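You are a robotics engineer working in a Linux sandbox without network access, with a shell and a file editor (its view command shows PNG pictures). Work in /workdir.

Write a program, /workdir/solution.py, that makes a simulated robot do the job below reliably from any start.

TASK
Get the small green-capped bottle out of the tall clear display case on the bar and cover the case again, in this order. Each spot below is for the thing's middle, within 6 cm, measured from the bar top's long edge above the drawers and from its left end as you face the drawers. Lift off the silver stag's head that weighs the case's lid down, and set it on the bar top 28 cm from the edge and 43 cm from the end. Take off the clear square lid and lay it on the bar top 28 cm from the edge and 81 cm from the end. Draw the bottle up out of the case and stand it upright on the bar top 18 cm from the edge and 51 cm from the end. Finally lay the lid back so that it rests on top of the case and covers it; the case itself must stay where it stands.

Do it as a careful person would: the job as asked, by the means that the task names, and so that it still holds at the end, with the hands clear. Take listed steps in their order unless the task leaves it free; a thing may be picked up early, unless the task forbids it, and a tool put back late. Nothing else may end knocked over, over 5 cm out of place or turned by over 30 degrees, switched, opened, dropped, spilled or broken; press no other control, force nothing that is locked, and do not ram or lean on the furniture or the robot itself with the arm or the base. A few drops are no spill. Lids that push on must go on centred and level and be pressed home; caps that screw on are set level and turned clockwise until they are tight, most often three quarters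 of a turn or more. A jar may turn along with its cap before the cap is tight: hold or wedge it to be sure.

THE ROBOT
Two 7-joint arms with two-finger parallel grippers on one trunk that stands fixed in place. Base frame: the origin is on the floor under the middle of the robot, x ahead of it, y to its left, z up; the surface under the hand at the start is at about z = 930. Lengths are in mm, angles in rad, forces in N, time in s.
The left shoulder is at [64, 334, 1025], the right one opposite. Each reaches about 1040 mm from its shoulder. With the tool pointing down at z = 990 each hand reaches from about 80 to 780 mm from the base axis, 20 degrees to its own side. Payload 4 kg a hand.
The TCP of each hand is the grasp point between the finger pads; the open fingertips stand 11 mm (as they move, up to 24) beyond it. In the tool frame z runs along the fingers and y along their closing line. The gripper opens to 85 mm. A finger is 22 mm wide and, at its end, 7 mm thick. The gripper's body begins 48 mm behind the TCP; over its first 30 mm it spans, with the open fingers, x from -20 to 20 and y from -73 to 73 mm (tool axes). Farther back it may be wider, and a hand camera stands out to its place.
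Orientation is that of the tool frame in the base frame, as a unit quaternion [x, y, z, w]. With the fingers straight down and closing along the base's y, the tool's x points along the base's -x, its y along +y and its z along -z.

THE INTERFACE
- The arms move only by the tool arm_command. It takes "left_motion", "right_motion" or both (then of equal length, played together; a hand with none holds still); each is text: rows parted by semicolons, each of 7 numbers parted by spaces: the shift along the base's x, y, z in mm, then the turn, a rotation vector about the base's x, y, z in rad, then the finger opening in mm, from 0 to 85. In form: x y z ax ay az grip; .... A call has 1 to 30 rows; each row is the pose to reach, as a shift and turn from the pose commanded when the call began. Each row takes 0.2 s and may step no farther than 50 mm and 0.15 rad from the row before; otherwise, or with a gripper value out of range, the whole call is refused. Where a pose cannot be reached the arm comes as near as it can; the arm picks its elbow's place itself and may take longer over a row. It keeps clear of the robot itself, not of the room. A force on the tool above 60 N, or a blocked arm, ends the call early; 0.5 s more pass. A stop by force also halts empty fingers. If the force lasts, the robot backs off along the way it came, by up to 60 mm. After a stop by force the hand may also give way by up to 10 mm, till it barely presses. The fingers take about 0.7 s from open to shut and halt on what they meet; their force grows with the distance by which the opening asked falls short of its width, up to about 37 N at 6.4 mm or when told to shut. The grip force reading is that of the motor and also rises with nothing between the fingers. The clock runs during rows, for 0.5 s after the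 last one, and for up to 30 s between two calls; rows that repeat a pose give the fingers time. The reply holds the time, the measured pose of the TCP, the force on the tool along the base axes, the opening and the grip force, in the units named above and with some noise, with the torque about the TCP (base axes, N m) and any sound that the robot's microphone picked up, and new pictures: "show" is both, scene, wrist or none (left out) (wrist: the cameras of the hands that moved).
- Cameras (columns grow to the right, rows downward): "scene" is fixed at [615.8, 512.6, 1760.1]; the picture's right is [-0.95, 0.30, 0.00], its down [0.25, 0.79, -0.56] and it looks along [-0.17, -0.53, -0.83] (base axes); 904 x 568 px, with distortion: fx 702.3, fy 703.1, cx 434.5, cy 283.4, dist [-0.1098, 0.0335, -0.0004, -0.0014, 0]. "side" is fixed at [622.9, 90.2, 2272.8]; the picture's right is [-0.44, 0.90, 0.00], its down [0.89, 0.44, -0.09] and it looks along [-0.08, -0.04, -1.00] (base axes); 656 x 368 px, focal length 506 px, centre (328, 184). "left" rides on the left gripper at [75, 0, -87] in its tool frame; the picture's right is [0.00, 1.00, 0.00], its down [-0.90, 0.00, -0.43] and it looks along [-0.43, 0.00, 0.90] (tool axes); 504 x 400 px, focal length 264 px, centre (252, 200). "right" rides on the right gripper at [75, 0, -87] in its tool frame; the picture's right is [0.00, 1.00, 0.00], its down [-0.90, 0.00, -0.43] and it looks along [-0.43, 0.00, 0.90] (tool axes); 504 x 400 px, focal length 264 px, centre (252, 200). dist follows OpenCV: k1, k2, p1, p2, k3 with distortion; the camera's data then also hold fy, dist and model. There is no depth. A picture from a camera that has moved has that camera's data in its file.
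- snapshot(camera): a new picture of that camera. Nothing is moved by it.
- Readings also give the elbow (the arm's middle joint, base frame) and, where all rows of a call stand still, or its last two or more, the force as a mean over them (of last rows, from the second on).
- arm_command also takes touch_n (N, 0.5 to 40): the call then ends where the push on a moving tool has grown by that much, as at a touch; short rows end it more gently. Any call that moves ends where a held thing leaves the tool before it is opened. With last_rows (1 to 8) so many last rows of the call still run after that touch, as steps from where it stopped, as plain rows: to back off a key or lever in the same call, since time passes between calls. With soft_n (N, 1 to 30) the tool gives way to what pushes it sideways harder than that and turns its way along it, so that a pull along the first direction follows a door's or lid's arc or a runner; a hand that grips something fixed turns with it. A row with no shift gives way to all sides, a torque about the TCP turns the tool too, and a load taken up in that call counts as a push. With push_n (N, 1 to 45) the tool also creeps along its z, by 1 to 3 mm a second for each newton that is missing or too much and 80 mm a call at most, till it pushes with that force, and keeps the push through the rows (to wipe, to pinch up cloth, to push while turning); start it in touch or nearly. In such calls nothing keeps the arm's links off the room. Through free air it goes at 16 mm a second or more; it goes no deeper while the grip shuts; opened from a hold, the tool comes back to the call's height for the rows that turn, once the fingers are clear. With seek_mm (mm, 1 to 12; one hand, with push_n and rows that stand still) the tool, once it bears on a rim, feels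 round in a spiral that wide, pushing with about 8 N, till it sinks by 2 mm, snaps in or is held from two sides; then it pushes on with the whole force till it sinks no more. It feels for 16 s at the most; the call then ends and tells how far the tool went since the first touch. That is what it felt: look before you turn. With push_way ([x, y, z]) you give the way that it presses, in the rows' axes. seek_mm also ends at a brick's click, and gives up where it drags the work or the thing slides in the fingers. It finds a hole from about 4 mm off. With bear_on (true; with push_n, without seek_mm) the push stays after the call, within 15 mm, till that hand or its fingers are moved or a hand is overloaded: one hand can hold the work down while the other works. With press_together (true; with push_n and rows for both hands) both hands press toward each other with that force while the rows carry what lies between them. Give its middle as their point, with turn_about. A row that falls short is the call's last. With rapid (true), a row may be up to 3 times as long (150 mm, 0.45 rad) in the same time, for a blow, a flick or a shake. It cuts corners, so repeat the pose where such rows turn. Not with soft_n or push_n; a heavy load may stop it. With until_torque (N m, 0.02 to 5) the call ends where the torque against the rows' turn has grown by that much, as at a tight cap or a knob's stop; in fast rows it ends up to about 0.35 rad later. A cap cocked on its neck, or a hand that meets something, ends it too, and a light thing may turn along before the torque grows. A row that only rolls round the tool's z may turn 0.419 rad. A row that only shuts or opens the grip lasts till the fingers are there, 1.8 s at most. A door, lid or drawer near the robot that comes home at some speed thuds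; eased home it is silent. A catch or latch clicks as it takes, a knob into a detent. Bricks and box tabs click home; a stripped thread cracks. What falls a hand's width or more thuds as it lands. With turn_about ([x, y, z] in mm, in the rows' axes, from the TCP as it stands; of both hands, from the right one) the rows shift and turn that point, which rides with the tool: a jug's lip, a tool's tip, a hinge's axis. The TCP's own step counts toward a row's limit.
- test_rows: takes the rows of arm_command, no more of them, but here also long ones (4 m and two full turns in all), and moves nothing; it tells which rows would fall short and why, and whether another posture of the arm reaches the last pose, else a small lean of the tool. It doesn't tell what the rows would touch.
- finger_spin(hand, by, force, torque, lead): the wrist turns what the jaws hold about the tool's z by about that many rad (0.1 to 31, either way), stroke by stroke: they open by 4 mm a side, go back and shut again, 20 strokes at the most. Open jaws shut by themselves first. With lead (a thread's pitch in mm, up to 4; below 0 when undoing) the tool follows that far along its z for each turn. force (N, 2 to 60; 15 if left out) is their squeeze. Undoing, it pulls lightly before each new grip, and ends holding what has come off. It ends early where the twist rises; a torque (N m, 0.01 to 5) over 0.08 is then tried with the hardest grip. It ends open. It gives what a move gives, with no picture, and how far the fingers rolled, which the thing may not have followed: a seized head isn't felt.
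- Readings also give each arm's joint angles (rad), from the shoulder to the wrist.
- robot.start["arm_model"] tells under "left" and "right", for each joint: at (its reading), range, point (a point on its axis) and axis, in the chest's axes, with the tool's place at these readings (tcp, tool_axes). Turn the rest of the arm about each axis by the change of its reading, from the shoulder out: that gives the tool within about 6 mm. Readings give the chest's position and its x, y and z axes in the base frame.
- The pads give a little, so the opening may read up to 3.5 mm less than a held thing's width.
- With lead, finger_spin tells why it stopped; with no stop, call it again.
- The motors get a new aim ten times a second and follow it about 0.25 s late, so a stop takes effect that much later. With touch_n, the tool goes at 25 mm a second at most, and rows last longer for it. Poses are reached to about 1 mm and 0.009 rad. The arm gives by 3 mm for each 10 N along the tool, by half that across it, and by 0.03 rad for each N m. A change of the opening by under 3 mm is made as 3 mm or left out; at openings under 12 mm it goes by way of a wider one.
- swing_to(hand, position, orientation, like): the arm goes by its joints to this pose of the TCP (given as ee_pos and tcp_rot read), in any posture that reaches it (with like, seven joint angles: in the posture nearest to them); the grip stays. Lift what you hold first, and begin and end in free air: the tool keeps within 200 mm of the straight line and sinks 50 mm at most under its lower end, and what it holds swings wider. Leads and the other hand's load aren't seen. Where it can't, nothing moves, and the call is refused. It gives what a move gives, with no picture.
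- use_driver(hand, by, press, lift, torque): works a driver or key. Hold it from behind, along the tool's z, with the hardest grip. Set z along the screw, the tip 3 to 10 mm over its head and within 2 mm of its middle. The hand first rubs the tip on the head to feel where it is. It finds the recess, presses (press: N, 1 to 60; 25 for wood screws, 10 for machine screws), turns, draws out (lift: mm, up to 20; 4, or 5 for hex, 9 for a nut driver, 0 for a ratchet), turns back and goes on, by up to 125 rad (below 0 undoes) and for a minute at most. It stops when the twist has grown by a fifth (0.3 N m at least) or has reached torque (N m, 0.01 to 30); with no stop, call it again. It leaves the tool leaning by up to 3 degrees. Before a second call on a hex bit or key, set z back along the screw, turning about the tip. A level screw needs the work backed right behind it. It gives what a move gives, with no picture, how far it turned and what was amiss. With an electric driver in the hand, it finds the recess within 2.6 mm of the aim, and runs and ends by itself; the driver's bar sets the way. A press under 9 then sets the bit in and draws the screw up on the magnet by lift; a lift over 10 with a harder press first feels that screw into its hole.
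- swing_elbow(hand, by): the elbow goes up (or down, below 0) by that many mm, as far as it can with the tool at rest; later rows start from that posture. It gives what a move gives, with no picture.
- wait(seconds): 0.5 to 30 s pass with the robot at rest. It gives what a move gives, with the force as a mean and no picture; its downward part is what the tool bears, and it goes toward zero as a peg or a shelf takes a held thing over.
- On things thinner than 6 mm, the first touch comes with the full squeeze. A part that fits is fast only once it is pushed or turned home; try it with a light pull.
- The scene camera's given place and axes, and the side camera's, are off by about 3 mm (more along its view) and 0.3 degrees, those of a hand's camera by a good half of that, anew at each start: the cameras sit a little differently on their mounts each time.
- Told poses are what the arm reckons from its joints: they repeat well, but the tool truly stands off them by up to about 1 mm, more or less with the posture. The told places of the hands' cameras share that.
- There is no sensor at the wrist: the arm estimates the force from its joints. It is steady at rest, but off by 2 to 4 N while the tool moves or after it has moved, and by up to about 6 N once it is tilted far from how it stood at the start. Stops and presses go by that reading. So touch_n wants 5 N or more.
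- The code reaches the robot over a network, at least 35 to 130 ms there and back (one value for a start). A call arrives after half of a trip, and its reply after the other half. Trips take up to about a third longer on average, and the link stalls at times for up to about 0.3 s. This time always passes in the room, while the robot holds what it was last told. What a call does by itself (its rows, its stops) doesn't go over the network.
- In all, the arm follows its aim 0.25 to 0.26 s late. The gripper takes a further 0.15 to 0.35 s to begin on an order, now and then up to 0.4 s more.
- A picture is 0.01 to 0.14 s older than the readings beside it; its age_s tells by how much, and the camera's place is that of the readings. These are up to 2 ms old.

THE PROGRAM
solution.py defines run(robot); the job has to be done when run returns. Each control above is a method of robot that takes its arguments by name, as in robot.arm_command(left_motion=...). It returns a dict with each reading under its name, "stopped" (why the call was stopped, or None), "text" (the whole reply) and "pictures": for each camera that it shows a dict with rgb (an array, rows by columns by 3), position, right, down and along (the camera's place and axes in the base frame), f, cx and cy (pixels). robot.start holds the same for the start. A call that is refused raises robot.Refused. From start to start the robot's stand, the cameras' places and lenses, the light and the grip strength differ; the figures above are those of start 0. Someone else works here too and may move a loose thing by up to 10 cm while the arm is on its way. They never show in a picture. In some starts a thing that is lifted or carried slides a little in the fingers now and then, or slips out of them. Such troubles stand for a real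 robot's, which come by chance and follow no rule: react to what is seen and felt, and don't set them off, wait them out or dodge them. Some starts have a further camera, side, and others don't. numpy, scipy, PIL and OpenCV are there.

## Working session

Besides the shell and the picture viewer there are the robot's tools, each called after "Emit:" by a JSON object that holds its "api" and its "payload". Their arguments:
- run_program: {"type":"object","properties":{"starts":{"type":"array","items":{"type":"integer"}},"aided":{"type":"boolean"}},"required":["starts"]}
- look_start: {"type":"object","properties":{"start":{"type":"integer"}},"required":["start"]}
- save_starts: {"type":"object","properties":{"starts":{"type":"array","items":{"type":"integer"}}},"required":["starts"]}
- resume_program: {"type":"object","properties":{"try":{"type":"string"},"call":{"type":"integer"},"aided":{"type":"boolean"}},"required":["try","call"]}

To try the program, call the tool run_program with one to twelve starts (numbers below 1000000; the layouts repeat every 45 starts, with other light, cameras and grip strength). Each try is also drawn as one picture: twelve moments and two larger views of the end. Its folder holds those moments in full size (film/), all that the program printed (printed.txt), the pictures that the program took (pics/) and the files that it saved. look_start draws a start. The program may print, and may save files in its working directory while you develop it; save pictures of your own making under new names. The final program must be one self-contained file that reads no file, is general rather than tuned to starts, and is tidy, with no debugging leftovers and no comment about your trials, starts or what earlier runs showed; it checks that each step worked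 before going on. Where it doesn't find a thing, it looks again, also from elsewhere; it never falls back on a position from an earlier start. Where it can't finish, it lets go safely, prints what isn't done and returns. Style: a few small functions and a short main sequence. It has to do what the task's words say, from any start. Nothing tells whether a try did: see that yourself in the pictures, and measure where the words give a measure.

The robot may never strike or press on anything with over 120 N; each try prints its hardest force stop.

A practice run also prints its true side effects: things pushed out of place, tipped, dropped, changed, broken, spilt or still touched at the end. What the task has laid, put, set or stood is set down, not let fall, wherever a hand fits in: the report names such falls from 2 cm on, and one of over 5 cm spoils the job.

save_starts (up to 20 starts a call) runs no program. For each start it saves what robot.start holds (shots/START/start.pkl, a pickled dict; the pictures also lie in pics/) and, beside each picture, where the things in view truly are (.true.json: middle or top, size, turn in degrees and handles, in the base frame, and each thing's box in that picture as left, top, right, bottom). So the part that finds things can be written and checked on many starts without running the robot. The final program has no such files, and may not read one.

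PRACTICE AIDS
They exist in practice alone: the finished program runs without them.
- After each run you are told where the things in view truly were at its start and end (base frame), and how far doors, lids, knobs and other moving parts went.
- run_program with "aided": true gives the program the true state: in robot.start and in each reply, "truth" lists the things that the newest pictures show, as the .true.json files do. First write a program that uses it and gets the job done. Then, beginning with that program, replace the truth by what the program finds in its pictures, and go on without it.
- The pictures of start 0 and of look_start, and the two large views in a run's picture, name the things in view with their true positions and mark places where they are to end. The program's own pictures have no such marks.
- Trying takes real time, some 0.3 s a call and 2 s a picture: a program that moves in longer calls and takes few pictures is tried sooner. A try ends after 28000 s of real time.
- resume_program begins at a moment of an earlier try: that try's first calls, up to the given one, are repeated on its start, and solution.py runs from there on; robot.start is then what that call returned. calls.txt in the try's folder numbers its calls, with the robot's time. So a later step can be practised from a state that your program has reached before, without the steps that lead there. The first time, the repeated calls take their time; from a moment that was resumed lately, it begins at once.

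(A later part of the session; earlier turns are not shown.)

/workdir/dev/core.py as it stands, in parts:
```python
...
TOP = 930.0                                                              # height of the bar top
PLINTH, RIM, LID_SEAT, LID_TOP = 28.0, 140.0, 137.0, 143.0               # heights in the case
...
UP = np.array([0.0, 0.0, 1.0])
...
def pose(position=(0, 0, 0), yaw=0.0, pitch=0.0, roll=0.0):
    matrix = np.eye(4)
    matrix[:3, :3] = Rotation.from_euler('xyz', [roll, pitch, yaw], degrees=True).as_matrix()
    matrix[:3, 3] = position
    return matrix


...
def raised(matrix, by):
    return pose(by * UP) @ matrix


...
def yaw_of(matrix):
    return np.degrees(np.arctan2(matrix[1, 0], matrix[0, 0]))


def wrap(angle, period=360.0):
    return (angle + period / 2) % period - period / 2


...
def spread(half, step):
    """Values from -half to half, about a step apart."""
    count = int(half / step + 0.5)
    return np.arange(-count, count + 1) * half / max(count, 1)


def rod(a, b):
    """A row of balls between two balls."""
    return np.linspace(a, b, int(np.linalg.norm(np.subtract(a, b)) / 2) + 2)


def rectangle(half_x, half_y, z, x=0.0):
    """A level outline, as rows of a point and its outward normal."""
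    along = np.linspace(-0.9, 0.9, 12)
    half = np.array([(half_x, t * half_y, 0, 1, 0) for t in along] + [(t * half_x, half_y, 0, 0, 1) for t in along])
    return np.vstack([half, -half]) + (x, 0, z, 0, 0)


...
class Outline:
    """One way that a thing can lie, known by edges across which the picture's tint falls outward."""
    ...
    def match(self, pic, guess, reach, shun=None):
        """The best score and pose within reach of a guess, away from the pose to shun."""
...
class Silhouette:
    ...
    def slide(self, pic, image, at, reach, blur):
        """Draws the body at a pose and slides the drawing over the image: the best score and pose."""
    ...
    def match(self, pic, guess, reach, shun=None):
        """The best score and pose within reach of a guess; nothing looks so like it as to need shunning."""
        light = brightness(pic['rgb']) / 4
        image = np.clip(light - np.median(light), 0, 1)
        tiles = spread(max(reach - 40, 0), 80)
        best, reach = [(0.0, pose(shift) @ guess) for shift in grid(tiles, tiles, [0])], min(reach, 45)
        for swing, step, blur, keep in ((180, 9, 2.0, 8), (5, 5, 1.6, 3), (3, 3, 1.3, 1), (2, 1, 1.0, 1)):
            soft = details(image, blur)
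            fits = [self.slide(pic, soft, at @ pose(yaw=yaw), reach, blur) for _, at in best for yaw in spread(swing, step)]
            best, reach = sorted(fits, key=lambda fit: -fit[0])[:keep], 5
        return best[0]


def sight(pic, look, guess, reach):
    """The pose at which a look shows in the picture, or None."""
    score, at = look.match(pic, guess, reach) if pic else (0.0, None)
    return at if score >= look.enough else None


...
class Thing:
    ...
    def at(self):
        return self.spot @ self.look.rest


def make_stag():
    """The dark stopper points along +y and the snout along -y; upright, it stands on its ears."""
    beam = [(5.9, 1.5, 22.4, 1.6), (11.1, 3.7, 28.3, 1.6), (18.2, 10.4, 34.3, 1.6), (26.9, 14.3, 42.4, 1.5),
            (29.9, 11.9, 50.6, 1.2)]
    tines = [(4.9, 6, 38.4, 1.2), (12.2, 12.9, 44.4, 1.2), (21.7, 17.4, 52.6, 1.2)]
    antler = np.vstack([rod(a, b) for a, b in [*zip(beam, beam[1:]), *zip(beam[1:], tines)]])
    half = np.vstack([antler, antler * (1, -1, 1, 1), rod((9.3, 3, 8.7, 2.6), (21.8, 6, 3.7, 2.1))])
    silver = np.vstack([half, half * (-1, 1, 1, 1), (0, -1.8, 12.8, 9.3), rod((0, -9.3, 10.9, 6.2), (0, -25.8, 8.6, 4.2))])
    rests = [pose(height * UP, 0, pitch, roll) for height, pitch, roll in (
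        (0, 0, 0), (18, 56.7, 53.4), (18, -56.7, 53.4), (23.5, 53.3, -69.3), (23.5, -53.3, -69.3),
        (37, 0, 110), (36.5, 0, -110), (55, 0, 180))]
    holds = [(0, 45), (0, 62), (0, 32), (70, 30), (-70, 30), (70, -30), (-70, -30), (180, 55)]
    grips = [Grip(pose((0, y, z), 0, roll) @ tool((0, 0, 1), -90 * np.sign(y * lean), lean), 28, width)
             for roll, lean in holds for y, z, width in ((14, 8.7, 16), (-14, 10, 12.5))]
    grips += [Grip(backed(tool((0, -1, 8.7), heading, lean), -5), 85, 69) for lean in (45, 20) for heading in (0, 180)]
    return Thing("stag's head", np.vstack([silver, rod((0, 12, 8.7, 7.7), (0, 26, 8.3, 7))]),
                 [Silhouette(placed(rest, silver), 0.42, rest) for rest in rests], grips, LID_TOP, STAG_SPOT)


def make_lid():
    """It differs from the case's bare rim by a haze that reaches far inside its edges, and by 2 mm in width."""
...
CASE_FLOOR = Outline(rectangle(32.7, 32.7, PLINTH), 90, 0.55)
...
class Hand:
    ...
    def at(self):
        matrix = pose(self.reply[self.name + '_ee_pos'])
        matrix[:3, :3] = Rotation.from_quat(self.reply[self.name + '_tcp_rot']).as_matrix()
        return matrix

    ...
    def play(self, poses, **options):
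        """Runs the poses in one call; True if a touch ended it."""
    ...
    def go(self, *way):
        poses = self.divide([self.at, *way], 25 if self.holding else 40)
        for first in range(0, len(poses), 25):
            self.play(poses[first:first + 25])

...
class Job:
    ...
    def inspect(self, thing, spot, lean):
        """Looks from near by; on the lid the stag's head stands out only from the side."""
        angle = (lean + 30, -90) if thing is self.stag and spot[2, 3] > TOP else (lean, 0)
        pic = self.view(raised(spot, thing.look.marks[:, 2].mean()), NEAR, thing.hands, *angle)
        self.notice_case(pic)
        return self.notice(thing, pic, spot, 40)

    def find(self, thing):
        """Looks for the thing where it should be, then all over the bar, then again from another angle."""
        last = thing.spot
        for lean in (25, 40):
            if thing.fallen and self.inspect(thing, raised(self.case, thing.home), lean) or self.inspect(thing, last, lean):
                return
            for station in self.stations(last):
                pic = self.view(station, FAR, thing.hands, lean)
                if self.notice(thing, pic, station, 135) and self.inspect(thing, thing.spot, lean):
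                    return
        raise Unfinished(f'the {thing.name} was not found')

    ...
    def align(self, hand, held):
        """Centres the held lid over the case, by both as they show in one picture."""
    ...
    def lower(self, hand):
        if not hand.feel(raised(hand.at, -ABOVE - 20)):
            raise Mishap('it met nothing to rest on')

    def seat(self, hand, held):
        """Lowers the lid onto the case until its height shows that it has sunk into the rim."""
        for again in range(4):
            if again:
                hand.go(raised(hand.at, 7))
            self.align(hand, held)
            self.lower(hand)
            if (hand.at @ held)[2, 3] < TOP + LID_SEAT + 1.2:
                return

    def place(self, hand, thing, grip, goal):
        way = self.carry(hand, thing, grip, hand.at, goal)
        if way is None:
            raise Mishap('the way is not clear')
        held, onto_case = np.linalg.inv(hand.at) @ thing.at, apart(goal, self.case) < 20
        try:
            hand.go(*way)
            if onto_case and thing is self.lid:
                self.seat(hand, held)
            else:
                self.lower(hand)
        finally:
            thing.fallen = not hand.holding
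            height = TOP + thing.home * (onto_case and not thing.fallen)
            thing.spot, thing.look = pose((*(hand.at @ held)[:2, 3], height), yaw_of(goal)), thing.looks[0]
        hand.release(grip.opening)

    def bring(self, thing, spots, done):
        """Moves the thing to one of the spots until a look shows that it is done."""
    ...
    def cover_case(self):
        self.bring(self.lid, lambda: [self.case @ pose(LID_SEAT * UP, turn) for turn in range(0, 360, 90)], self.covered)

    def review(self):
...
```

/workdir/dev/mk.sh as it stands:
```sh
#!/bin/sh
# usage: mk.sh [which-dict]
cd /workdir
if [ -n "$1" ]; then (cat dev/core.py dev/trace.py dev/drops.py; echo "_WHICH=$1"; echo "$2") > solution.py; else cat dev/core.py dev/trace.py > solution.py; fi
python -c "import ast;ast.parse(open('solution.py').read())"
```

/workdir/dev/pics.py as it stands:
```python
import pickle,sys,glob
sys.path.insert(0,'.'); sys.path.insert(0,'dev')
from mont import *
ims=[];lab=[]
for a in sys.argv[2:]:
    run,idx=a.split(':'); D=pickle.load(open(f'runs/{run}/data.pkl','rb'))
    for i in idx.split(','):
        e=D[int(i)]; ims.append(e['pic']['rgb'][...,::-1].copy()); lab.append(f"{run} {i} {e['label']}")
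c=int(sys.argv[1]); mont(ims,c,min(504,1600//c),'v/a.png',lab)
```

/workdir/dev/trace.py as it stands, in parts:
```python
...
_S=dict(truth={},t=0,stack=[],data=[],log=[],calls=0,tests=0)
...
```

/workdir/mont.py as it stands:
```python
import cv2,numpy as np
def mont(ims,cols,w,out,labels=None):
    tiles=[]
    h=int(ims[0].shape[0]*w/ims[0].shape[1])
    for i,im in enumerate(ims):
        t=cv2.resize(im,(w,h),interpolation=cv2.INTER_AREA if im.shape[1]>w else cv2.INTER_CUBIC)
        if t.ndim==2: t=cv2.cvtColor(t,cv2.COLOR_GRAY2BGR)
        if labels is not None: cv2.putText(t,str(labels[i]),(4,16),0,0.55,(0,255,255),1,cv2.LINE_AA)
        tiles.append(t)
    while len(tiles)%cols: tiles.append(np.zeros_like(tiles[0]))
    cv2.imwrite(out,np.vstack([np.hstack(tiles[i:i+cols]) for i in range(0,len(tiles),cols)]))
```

Emit:
{"api": "run_program", "payload": {"starts": [200,202], "aided": true}}

```text
start 200: the program ran to its end; ended at 286 s after 192 calls; force stops 0; side effects: none; picture: runs/040_start200/film.png
truly, at the start (base frame, mm): stag head pourer middle [652.0, 49.0, 1099.0], turned 0.0 degrees; bar top top [748.0, 50.0, 930.0], turned -90.0 degrees; display case lid middle [650.0, 50.0, 1070.0], turned 0.0 degrees; clear display case middle [650.0, 50.0, 1000.0], turned 0.0 degrees
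truly, at the end (base frame, mm): stag head pourer middle [652.0, 230.0, 956.0], turned -1.0 degrees; bar top top [748.0, 50.0, 930.0], turned -90.0 degrees; display case lid middle [655.0, 54.0, 1070.0], turned 0.0 degrees; green-capped bottle middle [552.0, 149.0, 976.0], turned -90.0 degrees; clear display case middle [656.0, 54.0, 1000.0], turned 1.0 degrees; green bottle cap middle [552.0, 149.0, 1023.0], turned -90.0 degrees
truly, parts that move: top left bar cupboard drawer slides from 0 (shut) to 455 (open) mm: 0 at the start, 0 to 0 on the way, 0 at the end; second left bar cupboard drawer slides from 0 (shut) to 455 (open) mm: 0 at the start, 0 to 0 on the way, 0 at the end
(0, 0) h1.7 f2 (1,0)z2 t2 | h1.8 f2 (1,-1)z2 t1 | h0.3 f1 (1,-1)z1 t1 [650.0, 51.0]
(1.6, 0) h2.1 f4 (4,0)z2 t1 | h2.1 f3 (3,1)z2 t1 | h1.3 f3 (3,0)z2 t3 [651.0, 51.0]
(0, 1.6) h3.1 f4 (3,4)z4 t2 | h3.5 f4 (4,2)z4 t2 | h3.2 f4 (2,3)z3 t1 [651.0, 51.0]
(-1.6, 0) h2.4 f4 (1,1)z2 t1 | h1.0 f1 (0,0)z1 t1 | h0.3 f4 (1,0)z1 t1 [652.0, 53.0]
(0, -1.6) h1.9 f3 (2,0)z2 t1 | h1.5 f0 (0,0)z2 t1 | h-0.2 f4 (-1,0)z0 t0 [654.0, 53.0]
(1.5, 1.5) h3.1 f2 (3,3)z3 t0 | h2.8 f4 (2,3)z3 t0 | h2.9 f2 (3,3)z3 t0 [654.0, 53.0]
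(-1.5, -1.5) h2.1 f4 (2,-1)z2 t1 | h2.3 f2 (2,0)z3 t1 | h1.3 f3 (2,0)z2 t2 [654.0, 53.0]
(0, 0) h1.2 f2 (2,0)z2 t2 | h0.8 f2 (-1,0)z1 t2 | h0.6 f2 (-1,0)z1 t1 [656.0, 54.0]
t=286 calls 192 tests 28 pics 38

start 202: the program ran to its end; ended at 274 s after 175 calls; force stops 0; side effects: none; picture: runs/040_start202/film.png
truly, at the start (base frame, mm): stag head pourer middle [602.0, -51.0, 1099.0], turned 0.0 degrees; bar top top [697.0, -50.0, 930.0], turned -90.0 degrees; display case lid middle [600.0, -50.0, 1070.0], turned 0.0 degrees; clear display case middle [600.0, -50.0, 1000.0], turned 0.0 degrees
truly, at the end (base frame, mm): stag head pourer middle [601.0, 133.0, 956.0], turned -2.0 degrees; bar top top [697.0, -50.0, 930.0], turned -90.0 degrees; display case lid middle [603.0, -46.0, 1070.0], turned 0.0 degrees; green-capped bottle middle [502.0, 53.0, 976.0], turned -90.0 degrees; clear display case middle [603.0, -45.0, 1000.0], turned 0.0 degrees; green bottle cap middle [502.0, 53.0, 1023.0], turned -90.0 degrees
truly, parts that move: right bar cupboard drawer slides from 0 (shut) to 455 (open) mm: 0 at the start, 0 to 0 on the way, 0 at the end; top left bar cupboard drawer slides from 0 (shut) to 455 (open) mm: 0 at the start, 0 to 0 on the way, 0 at the end; second left bar cupboard drawer slides from 0 (shut) to 455 (open) mm: 0 at the start, 0 to 0 on the way, 0 at the end; gift box lid turns from 0 (shut) to 170 (open) degrees: -0 at the start, -0 to -0 on the way, -0 at the end
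(0, 0) h0.1 f-0 (1,0)z0 t0 | h0.1 f2 (-1,0)z0 t0 | h0.2 f-0 (0,0)z0 t0 [601.0, -50.0]
(1.6, 0) h2.0 f-1 (2,0)z2 t2 | h1.1 f-1 (0,-1)z1 t1 | h0.1 f-2 (0,-1)z0 t0 [602.0, -49.0]
(0, 1.6) h3.1 f-1 (0,2)z3 t0 | h2.0 f-0 (0,0)z2 t0 | h-0.1 f-0 (0,0)z0 t0 [602.0, -47.0]
(-1.6, 0) h2.9 f-1 (-1,0)z3 t0 | h2.8 f-2 (-2,0)z3 t0 | h1.8 f-1 (-1,0)z2 t2 [602.0, -47.0]
(0, -1.6) h3.2 f-1 (-1,-1)z3 t0 | h2.1 f-1 (0,0)z3 t1 | h-0.2 f-0 (0,0)z0 t1 [602.0, -48.0]
(1.5, 1.5) h2.9 f-1 (2,2)z3 t1 | h2.5 f-2 (-1,-2)z3 t1 | h2.9 f-1 (-1,-1)z3 t1 [604.0, -45.0]
(-1.5, -1.5) h2.8 f1 (-2,-3)z3 t1 | h2.0 f-2 (-1,-1)z3 t1 | h2.8 f-1 (-1,-1)z3 t1 [603.0, -46.0]
(0, 0) h-0.2 f-0 (0,1)z0 t1 | h-0.3 f0 (0,0)z0 t1 | h-0.2 f-2 (0,0)z0 t1 [603.0, -45.0]
t=274 calls 175 tests 28 pics 30
```

```bash
cd /workdir; cat > dev/aim.py <<'EOF'
import sys,glob,pickle,os
sys.path.insert(0,'dev')
from core import *
np.set_printoptions(precision=2, suppress=True, linewidth=200)
if not os.path.exists('dev/aim.pkl'):
    A=[]
    for f in sorted(glob.glob('runs/*/data.pkl')):
        for e in pickle.load(open(f,'rb')):
            T=e['truth']
            if e['label'].endswith('align') and 'display case lid' in T and T['display case lid']['centre'][2]>1072:
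                A.append(dict(run=f.split('/')[1],pic=e['pic'],lid=T['display case lid'],case=T['clear display case']))
    pickle.dump(A,open('dev/aim.pkl','wb'))
A=pickle.load(open('dev/aim.pkl','rb')); print(len(A),len({a['run'] for a in A}),len({a['run'].split('_')[1] for a in A}))
lid=make_lid().looks[0]; E=rectangle(37,37,6)
front=E[~((E[:,3]<0))]
front=front[front[:,0]>-15]
V={'now':lid,'sharp':Outline(E,90,0.5),'front':Outline(np.vstack([front,front*(1,1,1,4,4)]),8,0.5),'frontsharp':Outline(front,8,0.5)}
R={k:[] for k in V}; runs=[]
for a in A:
    pic=a['pic']; c=np.array(a['case']['centre']); l=np.array(a['lid']['centre'])
    if abs(yaw_of(pose()@np.r_[np.c_[np.array([-np.array(pic['down']),-np.array(pic['right']),-np.array(pic['along'])]).T,[0,0,0]],[[0,0,0,1]]]))>10: continue
    case=sight(pic,CASE_FLOOR,pose((*c[:2],TOP),a['case']['yaw']),30)
    if case is None: continue
    runs.append(a['run'])
    for k,look in V.items():
        s,p=max((look.match(pic,pose((*l[:2],l[2]-3+dz),wrap(a['lid']['yaw'],90)),4) for dz in range(-5,5)),key=lambda f:f[0])
        R[k].append([*((p-case)[:2,3]-(l-c)[:2]),p[2,3]-l[2]+3,s])
runs=np.array(runs)
for k in V:
    r=np.array(R[k]); per=np.array([r[runs==u].mean(0) for u in np.unique(runs)]); within=np.vstack([r[runs==u]-r[runs==u].mean(0) for u in np.unique(runs)])
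    print(k,'per-run mean',per.mean(0),'sd',per.std(0),'within',within.std(0))
EOF
timeout 550 python dev/aim.py
```

```text
126 28 23
now per-run mean [-0.29 -0.29 -0.    0.83] sd [0.61 0.41 1.95 0.02] within [0.52 0.38 0.48 0.01]
sharp per-run mean [-0.25 -0.23  0.03  0.88] sd [0.53 0.38 1.91 0.01] within [0.51 0.37 0.44 0.01]
front per-run mean [-0.08 -0.29 -1.06  0.94] sd [0.65 0.41 1.96 0.01] within [0.53 0.38 0.41 0.01]
frontsharp per-run mean [ 0.07 -0.26 -0.84  0.95] sd [0.61 0.38 1.92 0.01] within [0.54 0.35 0.36 0.01]
```

```bash
cd /workdir; cat > dev/seektest.py <<'EOF'

def _seat(self, hand, held):
    def st():
        l,c=_S['truth']['display case lid'],_S['truth']['clear display case']
        return 'h%.1f f%.0f (%d,%d)z%d t%d'%((hand.at@held)[2,3]-TOP-LID_SEAT,hand.reply[hand.name+'_ft_force'][2],l['centre'][0]-c['centre'][0],l['centre'][1]-c['centre'][1],l['centre'][2]-1070,l['tilt'])
    for k,(dx,dy) in enumerate(_random.sample(_OFFS,4)):
        if k: hand.go(raised(hand.at,9))
        self.align(hand, held)
        hand.go(pose((dx,dy,0))@hand.at)
        self.lower(hand); a=st(); t0=_S['t']; c0=np.array(_S['truth']['clear display case']['centre'][:2])
        hand.play([hand.at]*3,push_n=_N,seek_mm=_R,push_way=[0,0,-1]); b=st()
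        txt=[l for l in hand.reply['text'].split('\n') if ':' not in l[:34] and 'joints allow' not in l]
        print((dx,dy),a,'|',b,'%.0fs'%(_S['t']-t0),_S['truth']['clear display case']['centre'][:2]-c0,' '.join(txt)[-130:])
Job.seat=_seat
_OFFS=[(1.4,0),(0,1.4),(-1.4,0),(0,-1.4),(1.3,1.3),(-1.3,-1.3),(1.3,-1.3),(-1.3,1.3)]; _R=2; _N=5
EOF
cat dev/core.py dev/trace.py dev/seektest.py > solution.py
```

```text
(no output)
```

Emit:
{"api": "run_program", "payload": {"starts": [200,202,22], "aided": true}}

```text
start 200: the program ran to its end; ended at 262 s after 145 calls; force stops 0; side effects: none; picture: runs/041_start200/film.png
truly, at the start (base frame, mm): stag head pourer middle [652.0, 49.0, 1099.0], turned 0.0 degrees; bar top top [748.0, 50.0, 930.0], turned -90.0 degrees; display case lid middle [650.0, 50.0, 1070.0], turned 0.0 degrees; clear display case middle [650.0, 50.0, 1000.0], turned 0.0 degrees
truly, at the end (base frame, mm): stag head pourer middle [652.0, 228.0, 956.0], turned -2.0 degrees; bar top top [748.0, 50.0, 930.0], turned -90.0 degrees; display case lid middle [652.0, 55.0, 1070.0], turned 0.0 degrees; green-capped bottle middle [552.0, 150.0, 976.0], turned -90.0 degrees; clear display case middle [651.0, 55.0, 1000.0], turned 0.0 degrees; green bottle cap middle [552.0, 150.0, 1023.0], turned -90.0 degrees
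truly, parts that move: top left bar cupboard drawer slides from 0 (shut) to 455 (open) mm: 0 at the start, 0 to 0 on the way, 0 at the end; second left bar cupboard drawer slides from 0 (shut) to 455 (open) mm: 0 at the start, 0 to 0 on the way, 0 at the end
(-1.3, 1.3) h2.7 f4 (-1,3)z3 t0 | h-1.1 f6 (1,0)z0 t0 17s [0. 0.] the right tool went since the first touch: [1.9, -2.8, -3.8]
(0, 1.4) h2.1 f1 (0,2)z3 t0 | h-2.1 f7 (-1,0)z0 t0 17s [-2.  4.] the right tool went since the first touch: [-2.6, 2.0, -4.1]
(1.3, -1.3) h1.1 f4 (2,-1)z3 t0 | h-2.8 f7 (-1,0)z0 t0 17s [ 1. -1.] the right tool went since the first touch: [-2.7, 0.3, -3.5]
(0, -1.4) h-2.5 f4 (1,-1)z0 t0 | h-3.6 f6 (1,0)z0 t0 17s [1. 1.] the right tool went since the first touch: [1.6, 1.1, -1.2]
t=262 calls 145 tests 28 pics 29

start 202: the program ran to its end; ended at 264 s after 142 calls; force stops 0; side effects: none; picture: runs/041_start202/film.png
truly, at the start (base frame, mm): stag head pourer middle [602.0, -51.0, 1099.0], turned 0.0 degrees; bar top top [697.0, -50.0, 930.0], turned -90.0 degrees; display case lid middle [600.0, -50.0, 1070.0], turned 0.0 degrees; clear display case middle [600.0, -50.0, 1000.0], turned 0.0 degrees
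truly, at the end (base frame, mm): stag head pourer middle [601.0, 132.0, 956.0], turned -2.0 degrees; bar top top [697.0, -50.0, 930.0], turned -90.0 degrees; display case lid middle [601.0, -47.0, 1070.0], turned 0.0 degrees; green-capped bottle middle [501.0, 53.0, 976.0], turned -90.0 degrees; clear display case middle [601.0, -46.0, 1000.0], turned 0.0 degrees; green bottle cap middle [501.0, 53.0, 1023.0], turned -90.0 degrees
truly, parts that move: right bar cupboard drawer slides from 0 (shut) to 455 (open) mm: 0 at the start, 0 to 0 on the way, 0 at the end; top left bar cupboard drawer slides from 0 (shut) to 455 (open) mm: 0 at the start, 0 to 0 on the way, 0 at the end; second left bar cupboard drawer slides from 0 (shut) to 455 (open) mm: 0 at the start, 0 to 0 on the way, 0 at the end; gift box lid turns from 0 (shut) to 170 (open) degrees: -0 at the start, -0 to -0 on the way, -0 at the end
(-1.3, -1.3) h0.2 f-1 (-1,0)z0 t0 | h-1.0 f5 (1,0)z0 t0 17s [0. 1.] the right tool went since the first touch: [1.5, 0.8, -1.2]
(1.3, -1.3) h1.0 f-2 (1,0)z2 t2 | h-1.8 f4 (1,0)z0 t0 17s [0. 0.] the right tool went since the first touch: [-0.3, 0.1, -3.0]
(0, 1.4) h-1.8 f-2 (0,0)z0 t0 | h-3.9 f3 (1,1)z0 t0 17s [ 0. -1.] the right tool went since the first touch: [1.2, -0.5, -2.3]
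(-1.3, 1.3) h-4.1 f-2 (0,0)z0 t0 | h-4.6 f5 (0,-1)z0 t0 17s [0. 0.] the right tool went since the first touch: [0.4, -0.9, -0.6]
t=264 calls 142 tests 28 pics 27

start 22: the program ran to its end; ended at 265 s after 150 calls; force stops 0; side effects: none; picture: runs/041_start22/film.png
truly, at the start (base frame, mm): stag head pourer middle [602.0, -51.0, 1099.0], turned 0.0 degrees; bar top top [697.0, -50.0, 930.0], turned -90.0 degrees; display case lid middle [600.0, -50.0, 1070.0], turned 0.0 degrees; clear display case middle [600.0, -50.0, 1000.0], turned 0.0 degrees
truly, at the end (base frame, mm): stag head pourer middle [604.0, 130.0, 956.0], turned 2.0 degrees; bar top top [697.0, -50.0, 930.0], turned -90.0 degrees; display case lid middle [602.0, -46.0, 1070.0], turned 1.0 degrees; green-capped bottle middle [502.0, 52.0, 976.0], turned -90.0 degrees; clear display case middle [603.0, -46.0, 1000.0], turned 0.0 degrees; green bottle cap middle [502.0, 52.0, 1023.0], turned -90.0 degrees
truly, parts that move: right bar cupboard drawer slides from 0 (shut) to 455 (open) mm: 0 at the start, 0 to 0 on the way, 0 at the end; top left bar cupboard drawer slides from 0 (shut) to 455 (open) mm: 0 at the start, 0 to 0 on the way, 0 at the end; second left bar cupboard drawer slides from 0 (shut) to 455 (open) mm: 0 at the start, 0 to 0 on the way, 0 at the end; gift box lid turns from 0 (shut) to 170 (open) degrees: -0 at the start, -0 to -0 on the way, -0 at the end
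(0, 1.4) h5.6 f2 (0,2)z3 t0 | h2.4 f4 (0,1)z0 t0 17s [ 1. -1.] the right tool went since the first touch: [0.1, -2.3, -3.1]
(-1.3, -1.3) h2.4 f1 (-1,0)z0 t0 | h2.2 f3 (1,0)z0 t0 17s [0. 1.] the right tool went since the first touch: [1.8, 0.8, -0.2]
(-1.4, 0) h2.2 f-0 (0,1)z0 t0 | h2.1 f4 (0,0)z0 t0 17s [1. 3.] the right tool went since the first touch: [1.3, 1.3, -0.2]
(1.3, 1.3) h4.9 f1 (2,2)z3 t0 | h1.4 f3 (0,0)z0 t0 17s [1. 1.] the right tool went since the first touch: [-1.7, -1.3, -3.5]
t=265 calls 150 tests 28 pics 31
```

```bash
cd /workdir; python - <<'EOF'
p='dev/core.py'
s=open(p).read()
a=s.index("    def seat(self"); b=s.index("    def place(self")
s=s[:a]+'''    def seat(self, hand, held):
        """Lowers the lid onto the case; if its height shows that it caught on the rim, feels round till it sinks."""
        self.align(hand, held)
        self.lower(hand)
        if (hand.at @ held)[2, 3] > TOP + LID_SEAT + 0.6:
            hand.play([hand.at] * 3, push_n=5, seek_mm=2, push_way=[0, 0, -1])

'''+s[b:]
def rep(x,y):
    global s
    assert s.count(x)==1,x
    s=s.replace(x,y)
rep("""            fits = [self.slide(pic, soft, at @ pose(yaw=yaw), reach, blur) for _, at in best for yaw in spread(swing, step)]
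""","""            fits = [self.slide(pic, soft, at @ pose(yaw=yaw), reach, blur)
                    for _, at in best for yaw in spread(swing, step)]
""")
rep("""    silver = np.vstack([half, half * (-1, 1, 1, 1), (0, -1.8, 12.8, 9.3), rod((0, -9.3, 10.9, 6.2), (0, -25.8, 8.6, 4.2))])
""","""    skull, snout = (0, -1.8, 12.8, 9.3), rod((0, -9.3, 10.9, 6.2), (0, -25.8, 8.6, 4.2))
    silver = np.vstack([half, half * (-1, 1, 1, 1), skull, snout])
""")
rep("""        last = thing.spot
        for lean in (25, 40):
            if thing.fallen and self.inspect(thing, raised(self.case, thing.home), lean) or self.inspect(thing, last, lean):
                return
""","""        last = thing.spot
        likely = [raised(self.case, thing.home), last] if thing.fallen else [last]
        for lean in (25, 40):
            if any(self.inspect(thing, spot, lean) for spot in likely):
                return
""")
rep("""        self.bring(self.lid, lambda: [self.case @ pose(LID_SEAT * UP, turn) for turn in range(0, 360, 90)], self.covered)
""","""        seats = [pose(LID_SEAT * UP, turn) for turn in range(0, 360, 90)]
        self.bring(self.lid, lambda: [self.case @ seat for seat in seats], self.covered)
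""")
open(p,'w').write(s)
EOF
awk 'length>120{print FILENAME": "FNR": "length}' dev/core.py; dev/mk.sh "{\"stag's head\":[(3,7)],'bottle':[(7,12)],'lid':[(2,8),0,(6,14)]}"; cat dev/drops.py
```

```text
def _setup(robot):
    rnd=_random.Random(int(abs(robot.start['left_ee_pos'][1]*10)))
    for name,ks in _WHICH.items(): _DROP[name]=[k and rnd.randint(*k) for k in ks]
```

Emit:
{"api": "run_program", "payload": {"starts": [34,35,36,38,39,40], "aided": true}}

```text
start 34: the program ran to its end; ended at 490 s after 302 calls; force stops 0; side effects: stag pourer was dropped, not set down; dash bottle was dropped, not set down; picture: runs/042_start34/film.png
truly, at the start (base frame, mm): stag head pourer middle [652.0, -1.0, 1099.0], turned 0.0 degrees; bar top top [747.0, 0.0, 930.0], turned -90.0 degrees; display case lid middle [650.0, 0.0, 1070.0], turned 0.0 degrees; clear display case middle [650.0, 0.0, 1000.0], turned 0.0 degrees
truly, at the end (base frame, mm): stag head pourer middle [652.0, 189.0, 956.0], turned 96.0 degrees; bar top top [747.0, 0.0, 930.0], turned -90.0 degrees; display case lid middle [652.0, -7.0, 1070.0], turned -87.0 degrees; green-capped bottle middle [552.0, 101.0, 976.0], turned -56.0 degrees; clear display case middle [652.0, -7.0, 1000.0], turned 2.0 degrees; green bottle cap middle [552.0, 101.0, 1023.0], turned -56.0 degrees
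truly, parts that move: top left bar cupboard drawer slides from 0 (shut) to 455 (open) mm: 0 at the start, 0 to 0 on the way, 0 at the end; second left bar cupboard drawer slides from 0 (shut) to 455 (open) mm: 0 at the start, 0 to 0 on the way, 0 at the end; gift box lid turns from 0 (shut) to 170 (open) degrees: -0 at the start, -0 to -0 on the way, -0 at the end
stag's head: DEV DROP at row 4
  found stag's head look 0 [ 644.   19. 1099.] y8 t1
stag's head: it slipped out of the fingers
  found stag's head look 0 [835.  73. 956.] y87 t1
stag's head: it slipped out of the fingers
  found stag's head look 0 [707. 154. 956.] y88 t1
stag's head: it slipped out of the fingers
  found stag's head look 0 [705. 156. 956.] y87 t1
lid: DEV DROP at row 8
  found lid look 0 [ 653. -153.  933.] y2 t0
bottle: DEV DROP at row 10
  found bottle look 1 [656. 140. 949.] y116 t91
lid: DEV DROP at row 12
  found lid look 0 [ 648. -104.  933.] y2 t0
t=490 calls 302 tests 76 pics 50

start 35: the program ran to its end; ended at 243 s after 133 calls; force stops 0; side effects: none; picture: runs/042_start35/film.png
truly, at the start (base frame, mm): stag head pourer middle [602.0, -1.0, 1099.0], turned 0.0 degrees; bar top top [697.0, 0.0, 930.0], turned -90.0 degrees; display case lid middle [600.0, 0.0, 1070.0], turned 0.0 degrees; clear display case middle [600.0, 0.0, 1000.0], turned 0.0 degrees
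truly, at the end (base frame, mm): stag head pourer middle [610.0, 27.0, 1099.0], turned 6.0 degrees; bar top top [697.0, 0.0, 930.0], turned -90.0 degrees; display case lid middle [600.0, 0.0, 1070.0], turned 0.0 degrees; clear display case middle [600.0, 0.0, 1000.0], turned 0.0 degrees
truly, parts that move: top left bar cupboard drawer slides from 0 (shut) to 455 (open) mm: 0 at the start, 0 to 0 on the way, 0 at the end; right bar cupboard drawer slides from 0 (shut) to 455 (open) mm: 0 at the start, 0 to 0 on the way, 0 at the end; gift box lid turns from 0 (shut) to 170 (open) degrees: -0 at the start, -0 to -0 on the way, -0 at the end
stag's head: DEV DROP at row 3
Stopped: the stag's head was not found. Not done: set the stag's head on the bar; lay the lid on the bar; stand the bottle on the bar; cover the case; check that all is still in place; take the hands away
t=242 calls 133 tests 44 pics 34

start 36: the program ran to its end; ended at 306 s after 222 calls; force stops 0; side effects: stag pourer tipped; stag pourer was dropped, not set down; picture: runs/042_start36/film.png
truly, at the start (base frame, mm): stag head pourer middle [602.0, -51.0, 1099.0], turned 0.0 degrees; bar top top [697.0, -50.0, 930.0], turned -90.0 degrees; display case lid middle [600.0, -50.0, 1070.0], turned 0.0 degrees; clear display case middle [600.0, -50.0, 1000.0], turned 0.0 degrees
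truly, at the end (base frame, mm): stag head pourer middle [615.0, 139.0, 955.0], turned 162.0 degrees; bar top top [697.0, -50.0, 930.0], turned -90.0 degrees; display case lid middle [600.0, -50.0, 1070.0], turned 0.0 degrees; clear display case middle [600.0, -50.0, 1000.0], turned 0.0 degrees; ice cube middle [861.0, 3.0, 1020.0], turned -155.0 degrees; mixing glass middle [881.0, 13.0, 1005.0], turned -90.0 degrees; ice cube middle [881.0, 12.0, 1035.0], turned -52.0 degrees; ice cube middle [890.0, -7.0, 1019.0], turned -63.0 degrees; footed glass middle [918.0, 298.0, 988.0], turned -90.0 degrees; small white dish middle [989.0, 365.0, 940.0], turned -90.0 degrees; lemon peel middle [988.0, 373.0, 947.0]
truly, parts that move: right bar cupboard drawer slides from 0 (shut) to 455 (open) mm: 0 at the start, 0 to 0 on the way, 0 at the end; top left bar cupboard drawer slides from 0 (shut) to 455 (open) mm: 0 at the start, 0 to 0 on the way, 0 at the end; second left bar cupboard drawer slides from 0 (shut) to 455 (open) mm: 0 at the start, 0 to 0 on the way, 0 at the end
stag's head: DEV DROP at row 6
  found stag's head look 5 [563. 284. 955.] y99 t110
stag's head: the fingers did not get hold of it
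stag's head: the fingers did not get hold of it
stag's head: the fingers did not get hold of it
stag's head: the fingers did not get hold of it
stag's head: the fingers did not get hold of it
stag's head: the fingers did not get hold of it
stag's head: the fingers did not get hold of it
stag's head: the fingers did not get hold of it
Stopped: the stag's head could not be put in its place. Not done: set the stag's head on the bar; lay the lid on the bar; stand the bottle on the bar; cover the case; check that all is still in place; take the hands away
t=306 calls 222 tests 76 pics 29

start 38: the program ran to its end; ended at 573 s after 360 calls; force stops 0; side effects: dash bottle was dropped, not set down; green-capped bottle was let fall 13 cm into its place; picture: runs/042_start38/film.png
truly, at the start (base frame, mm): stag head pourer middle [652.0, -1.0, 1099.0], turned 0.0 degrees; bar top top [747.0, 0.0, 930.0], turned -90.0 degrees; display case lid middle [650.0, 0.0, 1070.0], turned 0.0 degrees; clear display case middle [650.0, 0.0, 1000.0], turned 0.0 degrees
truly, at the end (base frame, mm): stag head pourer middle [652.0, 180.0, 956.0], turned -2.0 degrees; bar top top [747.0, 0.0, 930.0], turned -90.0 degrees; display case lid middle [650.0, 2.0, 1070.0], turned 2.0 degrees; green-capped bottle middle [551.0, 105.0, 976.0], turned 59.0 degrees; clear display case middle [650.0, 1.0, 1000.0], turned 2.0 degrees; green bottle cap middle [551.0, 105.0, 1023.0], turned 59.0 degrees
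truly, parts that move: top left bar cupboard drawer slides from 0 (shut) to 455 (open) mm: 0 at the start, 0 to 0 on the way, 0 at the end; atomiser button slides from 0 (shut) to 4 (open) mm: -0 at the start, -0 to -0 on the way, -0 at the end; gift box lid turns from 0 (shut) to 170 (open) degrees: -0 at the start, -0 to -0 on the way, -0 at the end; right bar cupboard drawer slides from 0 (shut) to 455 (open) mm: 0 at the start, 0 to 0 on the way, 0 at the end
stag's head: DEV DROP at row 3
  found stag's head look 0 [ 656.   21. 1099.] y0 t1
stag's head: it is not where it was
  found stag's head look 0 [ 656.   21. 1099.] y0 t1
lid: DEV DROP at row 8
  found lid look 0 [ 647. -145.  933.] y0 t0
bottle: DEV DROP at row 10
  found bottle look 1 [518.  92. 949.] y-138 t91
bottle: it is not where it was
  found bottle look 1 [518.  92. 949.] y-138 t91
  JOINTS t=467 left rows 2 dq 0.89 q4 1.64 place bottle
lid: it is not where it was
lid: DEV DROP at row 11
  found lid look 0 [605. -81. 933.] y-3 t0
t=573 calls 360 tests 104 pics 73

start 39: the program ran to its end; ended at 282 s after 204 calls; force stops 0; side effects: dash bottle tipped; dash bottle was dropped, not set down; stag pourer was dropped, not set down; picture: runs/042_start39/film.png
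truly, at the start (base frame, mm): stag head pourer middle [602.0, -51.0, 1099.0], turned 0.0 degrees; bar top top [697.0, -50.0, 930.0], turned -90.0 degrees; display case lid middle [600.0, -50.0, 1070.0], turned 0.0 degrees; clear display case middle [600.0, -50.0, 1000.0], turned 0.0 degrees
truly, at the end (base frame, mm): stag head pourer middle [602.0, 131.0, 956.0], turned -64.0 degrees; bar top top [697.0, -50.0, 930.0], turned -90.0 degrees; display case lid middle [604.0, -249.0, 933.0], turned 3.0 degrees; green-capped bottle middle [630.0, 15.0, 949.0], turned -86.0 degrees; clear display case middle [600.0, -52.0, 1000.0], turned -1.0 degrees
truly, parts that move: right bar cupboard drawer slides from 0 (shut) to 455 (open) mm: 0 at the start, 0 to 0 on the way, 0 at the end; top left bar cupboard drawer slides from 0 (shut) to 455 (open) mm: 0 at the start, 0 to 0 on the way, 0 at the end; second left bar cupboard drawer slides from 0 (shut) to 455 (open) mm: 0 at the start, 0 to 0 on the way, 0 at the end; gift box lid turns from 0 (shut) to 170 (open) degrees: -0 at the start, -0 to -0 on the way, -0 at the end
stag's head: DEV DROP at row 6
  found stag's head look 0 [762. 275. 956.] y-65 t1
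lid: DEV DROP at row 6
  found lid look 0 [ 601. -140.  933.] y3 t0
bottle: DEV DROP at row 11
  found bottle look 1 [630.  15. 949.] y-86 t91
bottle: no way to move it was found
  found bottle look 1 [630.  15. 949.] y-86 t91
bottle: no way to move it was found
  found bottle look 1 [630.  15. 949.] y-86 t91
bottle: no way to move it was found
  found bottle look 1 [630.  15. 949.] y-86 t91
bottle: no way to move it was found
  found bottle look 1 [630.  15. 949.] y-86 t91
bottle: no way to move it was found
  found bottle look 1 [630.  15. 949.] y-86 t91
bottle: no way to move it was found
  found bottle look 1 [630.  15. 949.] y-86 t91
bottle: no way to move it was found
  found bottle look 1 [630.  15. 949.] y-86 t91
bottle: no way to move it was found
  found bottle look 1 [630.  15. 949.] y-86 t91
bottle: no way to move it was found
Stopped: the bottle could not be put in its place. Not done: stand the bottle on the bar; cover the case; check that all is still in place; take the hands away
t=282 calls 204 tests 60 pics 42

start 40: the program ran to its end; ended at 326 s after 220 calls; force stops 0; side effects: stag pourer was dropped, not set down; dash bottle was dropped, not set down; green-capped bottle was let fall 13 cm into its place; picture: runs/042_start40/film.png
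truly, at the start (base frame, mm): stag head pourer middle [552.0, -1.0, 1099.0], turned 0.0 degrees; bar top top [647.0, 0.0, 930.0], turned -90.0 degrees; display case lid middle [550.0, 0.0, 1070.0], turned 0.0 degrees; clear display case middle [550.0, 0.0, 1000.0], turned 0.0 degrees
truly, at the end (base frame, mm): stag head pourer middle [549.0, 181.0, 956.0], turned -94.0 degrees; bar top top [647.0, 0.0, 930.0], turned -90.0 degrees; display case lid middle [551.0, 1.0, 1070.0], turned 0.0 degrees; green-capped bottle middle [451.0, 100.0, 976.0], turned 117.0 degrees; clear display case middle [550.0, 1.0, 1000.0], turned 0.0 degrees; green bottle cap middle [451.0, 100.0, 1023.0], turned 117.0 degrees; hip flask cap middle [772.0, -443.0, 1022.0], turned -102.0 degrees; round hip flask middle [772.0, -443.0, 977.0], turned -102.0 degrees
truly, parts that move: gift box lid turns from 0 (shut) to 170 (open) degrees: -0 at the start, -0 to -0 on the way, -0 at the end
stag's head: DEV DROP at row 5
  found stag's head look 0 [726. 256. 956.] y-95 t1
lid: DEV DROP at row 2
  found lid look 0 [ 550.    0. 1070.] y-1 t0
bottle: DEV DROP at row 9
  found bottle look 1 [395.  12. 949.] y68 t91
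bottle: it is not where it was
  found bottle look 1 [395.  12. 949.] y68 t91
lid: DEV DROP at row 10
  found lid look 0 [ 545. -145.  933.] y-2 t0
t=326 calls 220 tests 54 pics 39
```

```bash
cd /workdir; echo == 35; awk '/DEV DROP/{n++} n>=1' runs/042_start35/log.txt | grep -v "^ *[0-9.]* *[lr] \[" | cut -c1-170 | head -16; echo == 36;  awk '/DEV DROP/{n++} n>=1' runs/042_start36/log.txt | grep -v "test:" | cut -c1-190 | grep -A28 -m1 "plan stag" ; grep -- "->  *left\|-> right\|-> left" runs/042_start36/log.txt | cut -c1-170; grep "notice" runs/042_start36/log.txt | tail -18 | cut -c1-150
```

```text
== 35
  54.2 !! place stag's head Mishap('DEV DROP at row 3')
  55.2 find stag's head
  59.1    pic 6 call 38
  59.1      match n227 r40 z930 rest z18 -> 0.35 [627.9  -9.7] y140.3 (0.1s)
  59.1      match n227 r35 z1073 rest z0 -> 0.37 [611.4  26.9] y7.3 (0.2s)
  59.1   notice stag's head False [602.  114.4 930. ] y0.3 look 0 | true [ 610.   27. 1099.] y6 t1
  66.3    pic 7 call 41
  66.3   notice stag's head False [602.  114.4 930. ] y0.3 look 0 | true [ 610.   27. 1099.] y6 t1
  69.2    pic 8 call 44
  69.2      match n227 r135 z930 rest z0 -> 0.35 [625.1  30. ] y10.0 (0.5s)
  69.2      match n227 r135 z930 rest z18 -> 0.35 [523.4 256.3] y116.0 (0.6s)
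  69.2      match n227 r135 z930 rest z18 -> 0.36 [622.1 -18.3] y135.0 (0.5s)
  69.2      match n227 r135 z930 rest z24 -> 0.36 [613.6  25.4] y-45.0 (0.5s)
  69.2      match n227 r135 z930 rest z24 -> 0.36 [542.  243.1] y-49.0 (0.5s)
  69.2      match n227 r135 z930 rest z55 -> 0.41 [624.8  34.1] y74.0 (0.4s)
  69.2   notice stag's head False [602.  114.4 930. ] y0.3 look 0 | true [ 610.   27. 1099.] y6 t1
== 36
  88.0 plan stag's head
  88.0   -> left grip 10 [559.1 304.8 986.5 -64.9  60.7 -41.1] to [611.3 119.8 983.4 -76.9  -3.8   1.2] goal tilt 71
  88.0 hover stag's head
  92.4    l [ 509.1  280.3 1044.5] f [ 3.8 -0.6 -0.6] w 28.4 gf 0.0  | [563. 284. 955.] y99 t110
  97.4    l [ 575.   348.4 1004.7] f [-2.4 -0.8 -2.4] w 28.4 gf 0.0  | [563. 284. 955.] y99 t110
  97.4    pic 12 call 66
  97.4      match n227 r15 z930 rest z37 -> 0.56 [538.1 280.4] y99.0 (0.2s)
  97.4      match n227 r15 z930 rest z36 -> 0.52 [537.8 277.9] y-78.0 (0.2s)
  97.4   notice stag's head True [538.1 280.4 930. ] y99.0 look 5 | true [563. 284. 955.] y99 t110
  97.4 pick stag's head
  99.6    l [ 575.3  349.7 1004.9] f [-2.4 -1.2 -2.4] w 28.4 gf 0.1  | [563. 284. 955.] y99 t110
 102.5    l [558.7 306.  986.5] f [-1.8 -0.8 -2. ] w 28.4 gf 0.0  | [563. 284. 955.] y99 t110
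 104.0    l [559.1 305.9 986.4] f [-1.5 -2.  -2.3] w 19.2 gf 0.1  | [563. 284. 955.] y99 t110
 105.8    l [559.1 305.9 986.4] f [-1.7 -2.  -2.2] w 15.2 gf 26.9  | [562. 284. 956.] y99 t109
 105.8 place stag's head
 109.9    l [611.3 119.4 998.7] f [-0.5 -0.1  0.1] w 15.2 gf 27.3  | [625. 141. 971.] y143 t71
 114.2    l [611.2 119.4 982.7] f [ 0.  -0.4  1.2] w 15.2 gf 27.3 stopped in row 19 (left hand): the force on the tool changed | [624. 141. 955.] y144 t70
 115.9    l [611.2 119.5 982.7] f [ 0.1 -0.4  0.8] w 28.0 gf 0.0  | [624. 141. 955.] y144 t70
 116.9    l [ 610.3  116.3 1032. ] f [-0.2  1.  -0.5] w 28.0 gf 0.1  | [624. 141. 955.] y144 t70
 116.9 find stag's head
 120.8    l [ 572.6  129.5 1053.9] f [3.1 1.  0. ] w 28.0 gf 0.1  
 122.8    l [ 572.7  129.6 1053.8] f [ 3.1  1.  -0.1] w 84.8 gf 0.1  
 122.8    pic 13 call 78
 122.8      match n227 r40 z930 rest z18 -> 0.69 [599.7 129.9] y143.0 (0.1s)
 122.8   notice stag's head True [599.7 129.9 930. ] y143.0 look 2 | true [624. 141. 955.] y144 t70
 122.8 plan stag's head
 122.8   -> left grip 17 [611.1 139.7 960.6   0.5 -21.1 -28.2] to [592.4 130.2 947.5   8.   45.   -0. ] goal tilt 0
 122.8 hover stag's head
 127.5    l [ 626.2  163.9 1006.2] f [-2.1 -0.6 -1.3] w 84.8 gf 0.1  | [624. 141. 955.] y144 t70
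  32.7   -> left grip 0 [ 603.1  -17.2 1100.8  -90.4   45.     0. ] to [601.5 162.5 957.8 -90.4  45.    0. ] goal tilt 0
  88.0   -> left grip 10 [559.1 304.8 986.5 -64.9  60.7 -41.1] to [611.3 119.8 983.4 -76.9  -3.8   1.2] goal tilt 71
 122.8   -> left grip 17 [611.1 139.7 960.6   0.5 -21.1 -28.2] to [592.4 130.2 947.5   8.   45.   -0. ] goal tilt 0
 145.7   -> left grip 17 [610.1 139.3 960.6   2.5 -21.1 -28.2] to [592.5 129.8 947.5  10.   45.   -0. ] goal tilt 0
 168.6   -> left grip 17 [609.7 139.2 960.6   4.5 -21.1 -28.2] to [592.5 129.5 947.5  12.   45.   -0. ] goal tilt 0
 192.6   -> left grip 17 [608.  138.7 960.6   5.5 -21.1 -28.2] to [592.5 129.4 947.5  13.   45.    0. ] goal tilt 0
 216.0   -> left grip 17 [606.1 138.6 960.6   7.5 -21.1 -28.2] to [592.5 129.1 947.5  15.   45.   -0. ] goal tilt 0
 239.2   -> left grip 17 [605.4 136.6 960.6  10.5 -21.1 -28.2] to [592.6 128.6 947.5  18.   45.    0. ] goal tilt 0
 261.8   -> left grip 17 [604.7 135.  960.6  13.5 -21.1 -28.2] to [592.7 128.2 947.5  21.   45.    0. ] goal tilt 0
 285.8   -> left grip 17 [603.5 134.9 960.6  15.5 -21.1 -28.2] to [592.8 127.9 947.5  23.   45.    0. ] goal tilt 0
  88.0   notice stag's head True [538.  279.5 930. ] y99.0 look 5 | true [563. 284. 955.] y99 t110
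  97.4   notice stag's head True [538.1 280.4 930. ] y99.0 look 5 | true [563. 284. 955.] y99 t110
 122.8   notice stag's head True [599.7 129.9 930. ] y143.0 look 2 | true [624. 141. 955.] y144 t70
 127.5   notice stag's head True [599.9 130.6 930. ] y143.0 look 2 | true [624. 141. 955.] y144 t70
 145.7   notice stag's head True [599.1 129.2 930. ] y145.0 look 2 | true [624. 141. 955.] y147 t70
 150.7   notice stag's head True [599.8 129.5 930. ] y145.0 look 2 | true [624. 141. 955.] y147 t70
 168.6   notice stag's head True [599.  128.7 930. ] y147.0 look 2 | true [623. 141. 955.] y148 t70
 173.8   notice stag's head True [599.  128.8 930. ] y147.0 look 2 | true [623. 141. 955.] y148 t70
 192.6   notice stag's head True [597.5 128.  930. ] y148.0 look 2 | true [621. 141. 955.] y150 t70
 197.6   notice stag's head True [598.2 127.6 930. ] y149.0 look 2 | true [621. 141. 955.] y150 t70
 216.0   notice stag's head True [596.  127.5 930. ] y150.0 look 2 | true [619. 141. 955.] y152 t70
 221.0   notice stag's head True [597.4 127.3 930. ] y151.0 look 2 | true [619. 141. 955.] y152 t70
 239.2   notice stag's head True [595.9 125.  930. ] y153.0 look 2 | true [619. 140. 955.] y155 t70
 244.0   notice stag's head True [596.6 125.3 930. ] y153.0 look 2 | true [619. 140. 955.] y155 t70
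 261.8   notice stag's head True [595.8 123.  930. ] y156.0 look 2 | true [618. 139. 955.] y158 t70
 266.7   notice stag's head True [596.5 124.  930. ] y156.0 look 2 | true [618. 139. 955.] y158 t70
 285.8   notice stag's head True [595.  122.5 930. ] y158.0 look 2 | true [616. 139. 955.] y160 t70
 290.7   notice stag's head True [595.7 122.8 930. ] y158.0 look 2 | true [616. 139. 955.] y160 t70
```

```bash
cd /workdir; awk '$1>=127 && $1<=143' runs/042_start36/log.txt | grep -v "test:" | cut -c1-190 | head -24; python dev/pics.py 3 042_start35:6,8 042_start36:13,14 042_start39:-1,-3
```

```text
 127.5    l [ 626.2  163.9 1006.2] f [-2.1 -0.6 -1.3] w 84.8 gf 0.1  | [624. 141. 955.] y144 t70
 127.5    pic 14 call 82
 127.5      match n227 r15 z930 rest z18 -> 0.56 [599.9 130.6] y143.0 (0.2s)
 127.5   notice stag's head True [599.9 130.6 930. ] y143.0 look 2 | true [624. 141. 955.] y144 t70
 127.5 pick stag's head
 129.8    l [ 627.2  163.2 1009.7] f [-2.9 -1.7 -1.2] w 84.8 gf 0.1  | [624. 141. 955.] y144 t70
 132.4    l [611.5 141.  970.5] f [-1.4  0.5  0.9] w 84.8 gf 0.1  | [624. 141. 955.] y144 t70
 135.3    l [611.3 141.2 963.5] f [-1.1 -0.8  2.8] w 84.8 gf 0.0 stopped in row 11 (left hand): the force on the tool changed | [624. 141. 955.] y144 t70
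 136.1    l [611.5 140.  969.2] f [-1.6  0.5 -0.7] w 84.8 gf 0.2  | [624. 141. 955.] y144 t70
 137.7    l [611.5 140.  969.2] f [-1.7  0.5 -0.6] w 72.0 gf 0.0  | [624. 141. 955.] y144 t70
 139.5    l [611.8 140.3 972.2] f [-0.6 -0.1  2.9] w 59.6 gf 1.8  | [624. 141. 955.] y147 t70
 141.6    l [611.6 140.5 972.6] f [-1.4  0.6 -1.8] w 85.2 gf 0.0  | [624. 141. 955.] y147 t70
 141.6 !! pick stag's head Mishap('the fingers did not get hold of it')
 142.6    l [ 627.   164.5 1009.6] f [-2.  -1.4 -2.3] w 85.2 gf 0.1  | [624. 141. 955.] y147 t70
 142.6 find stag's head
```

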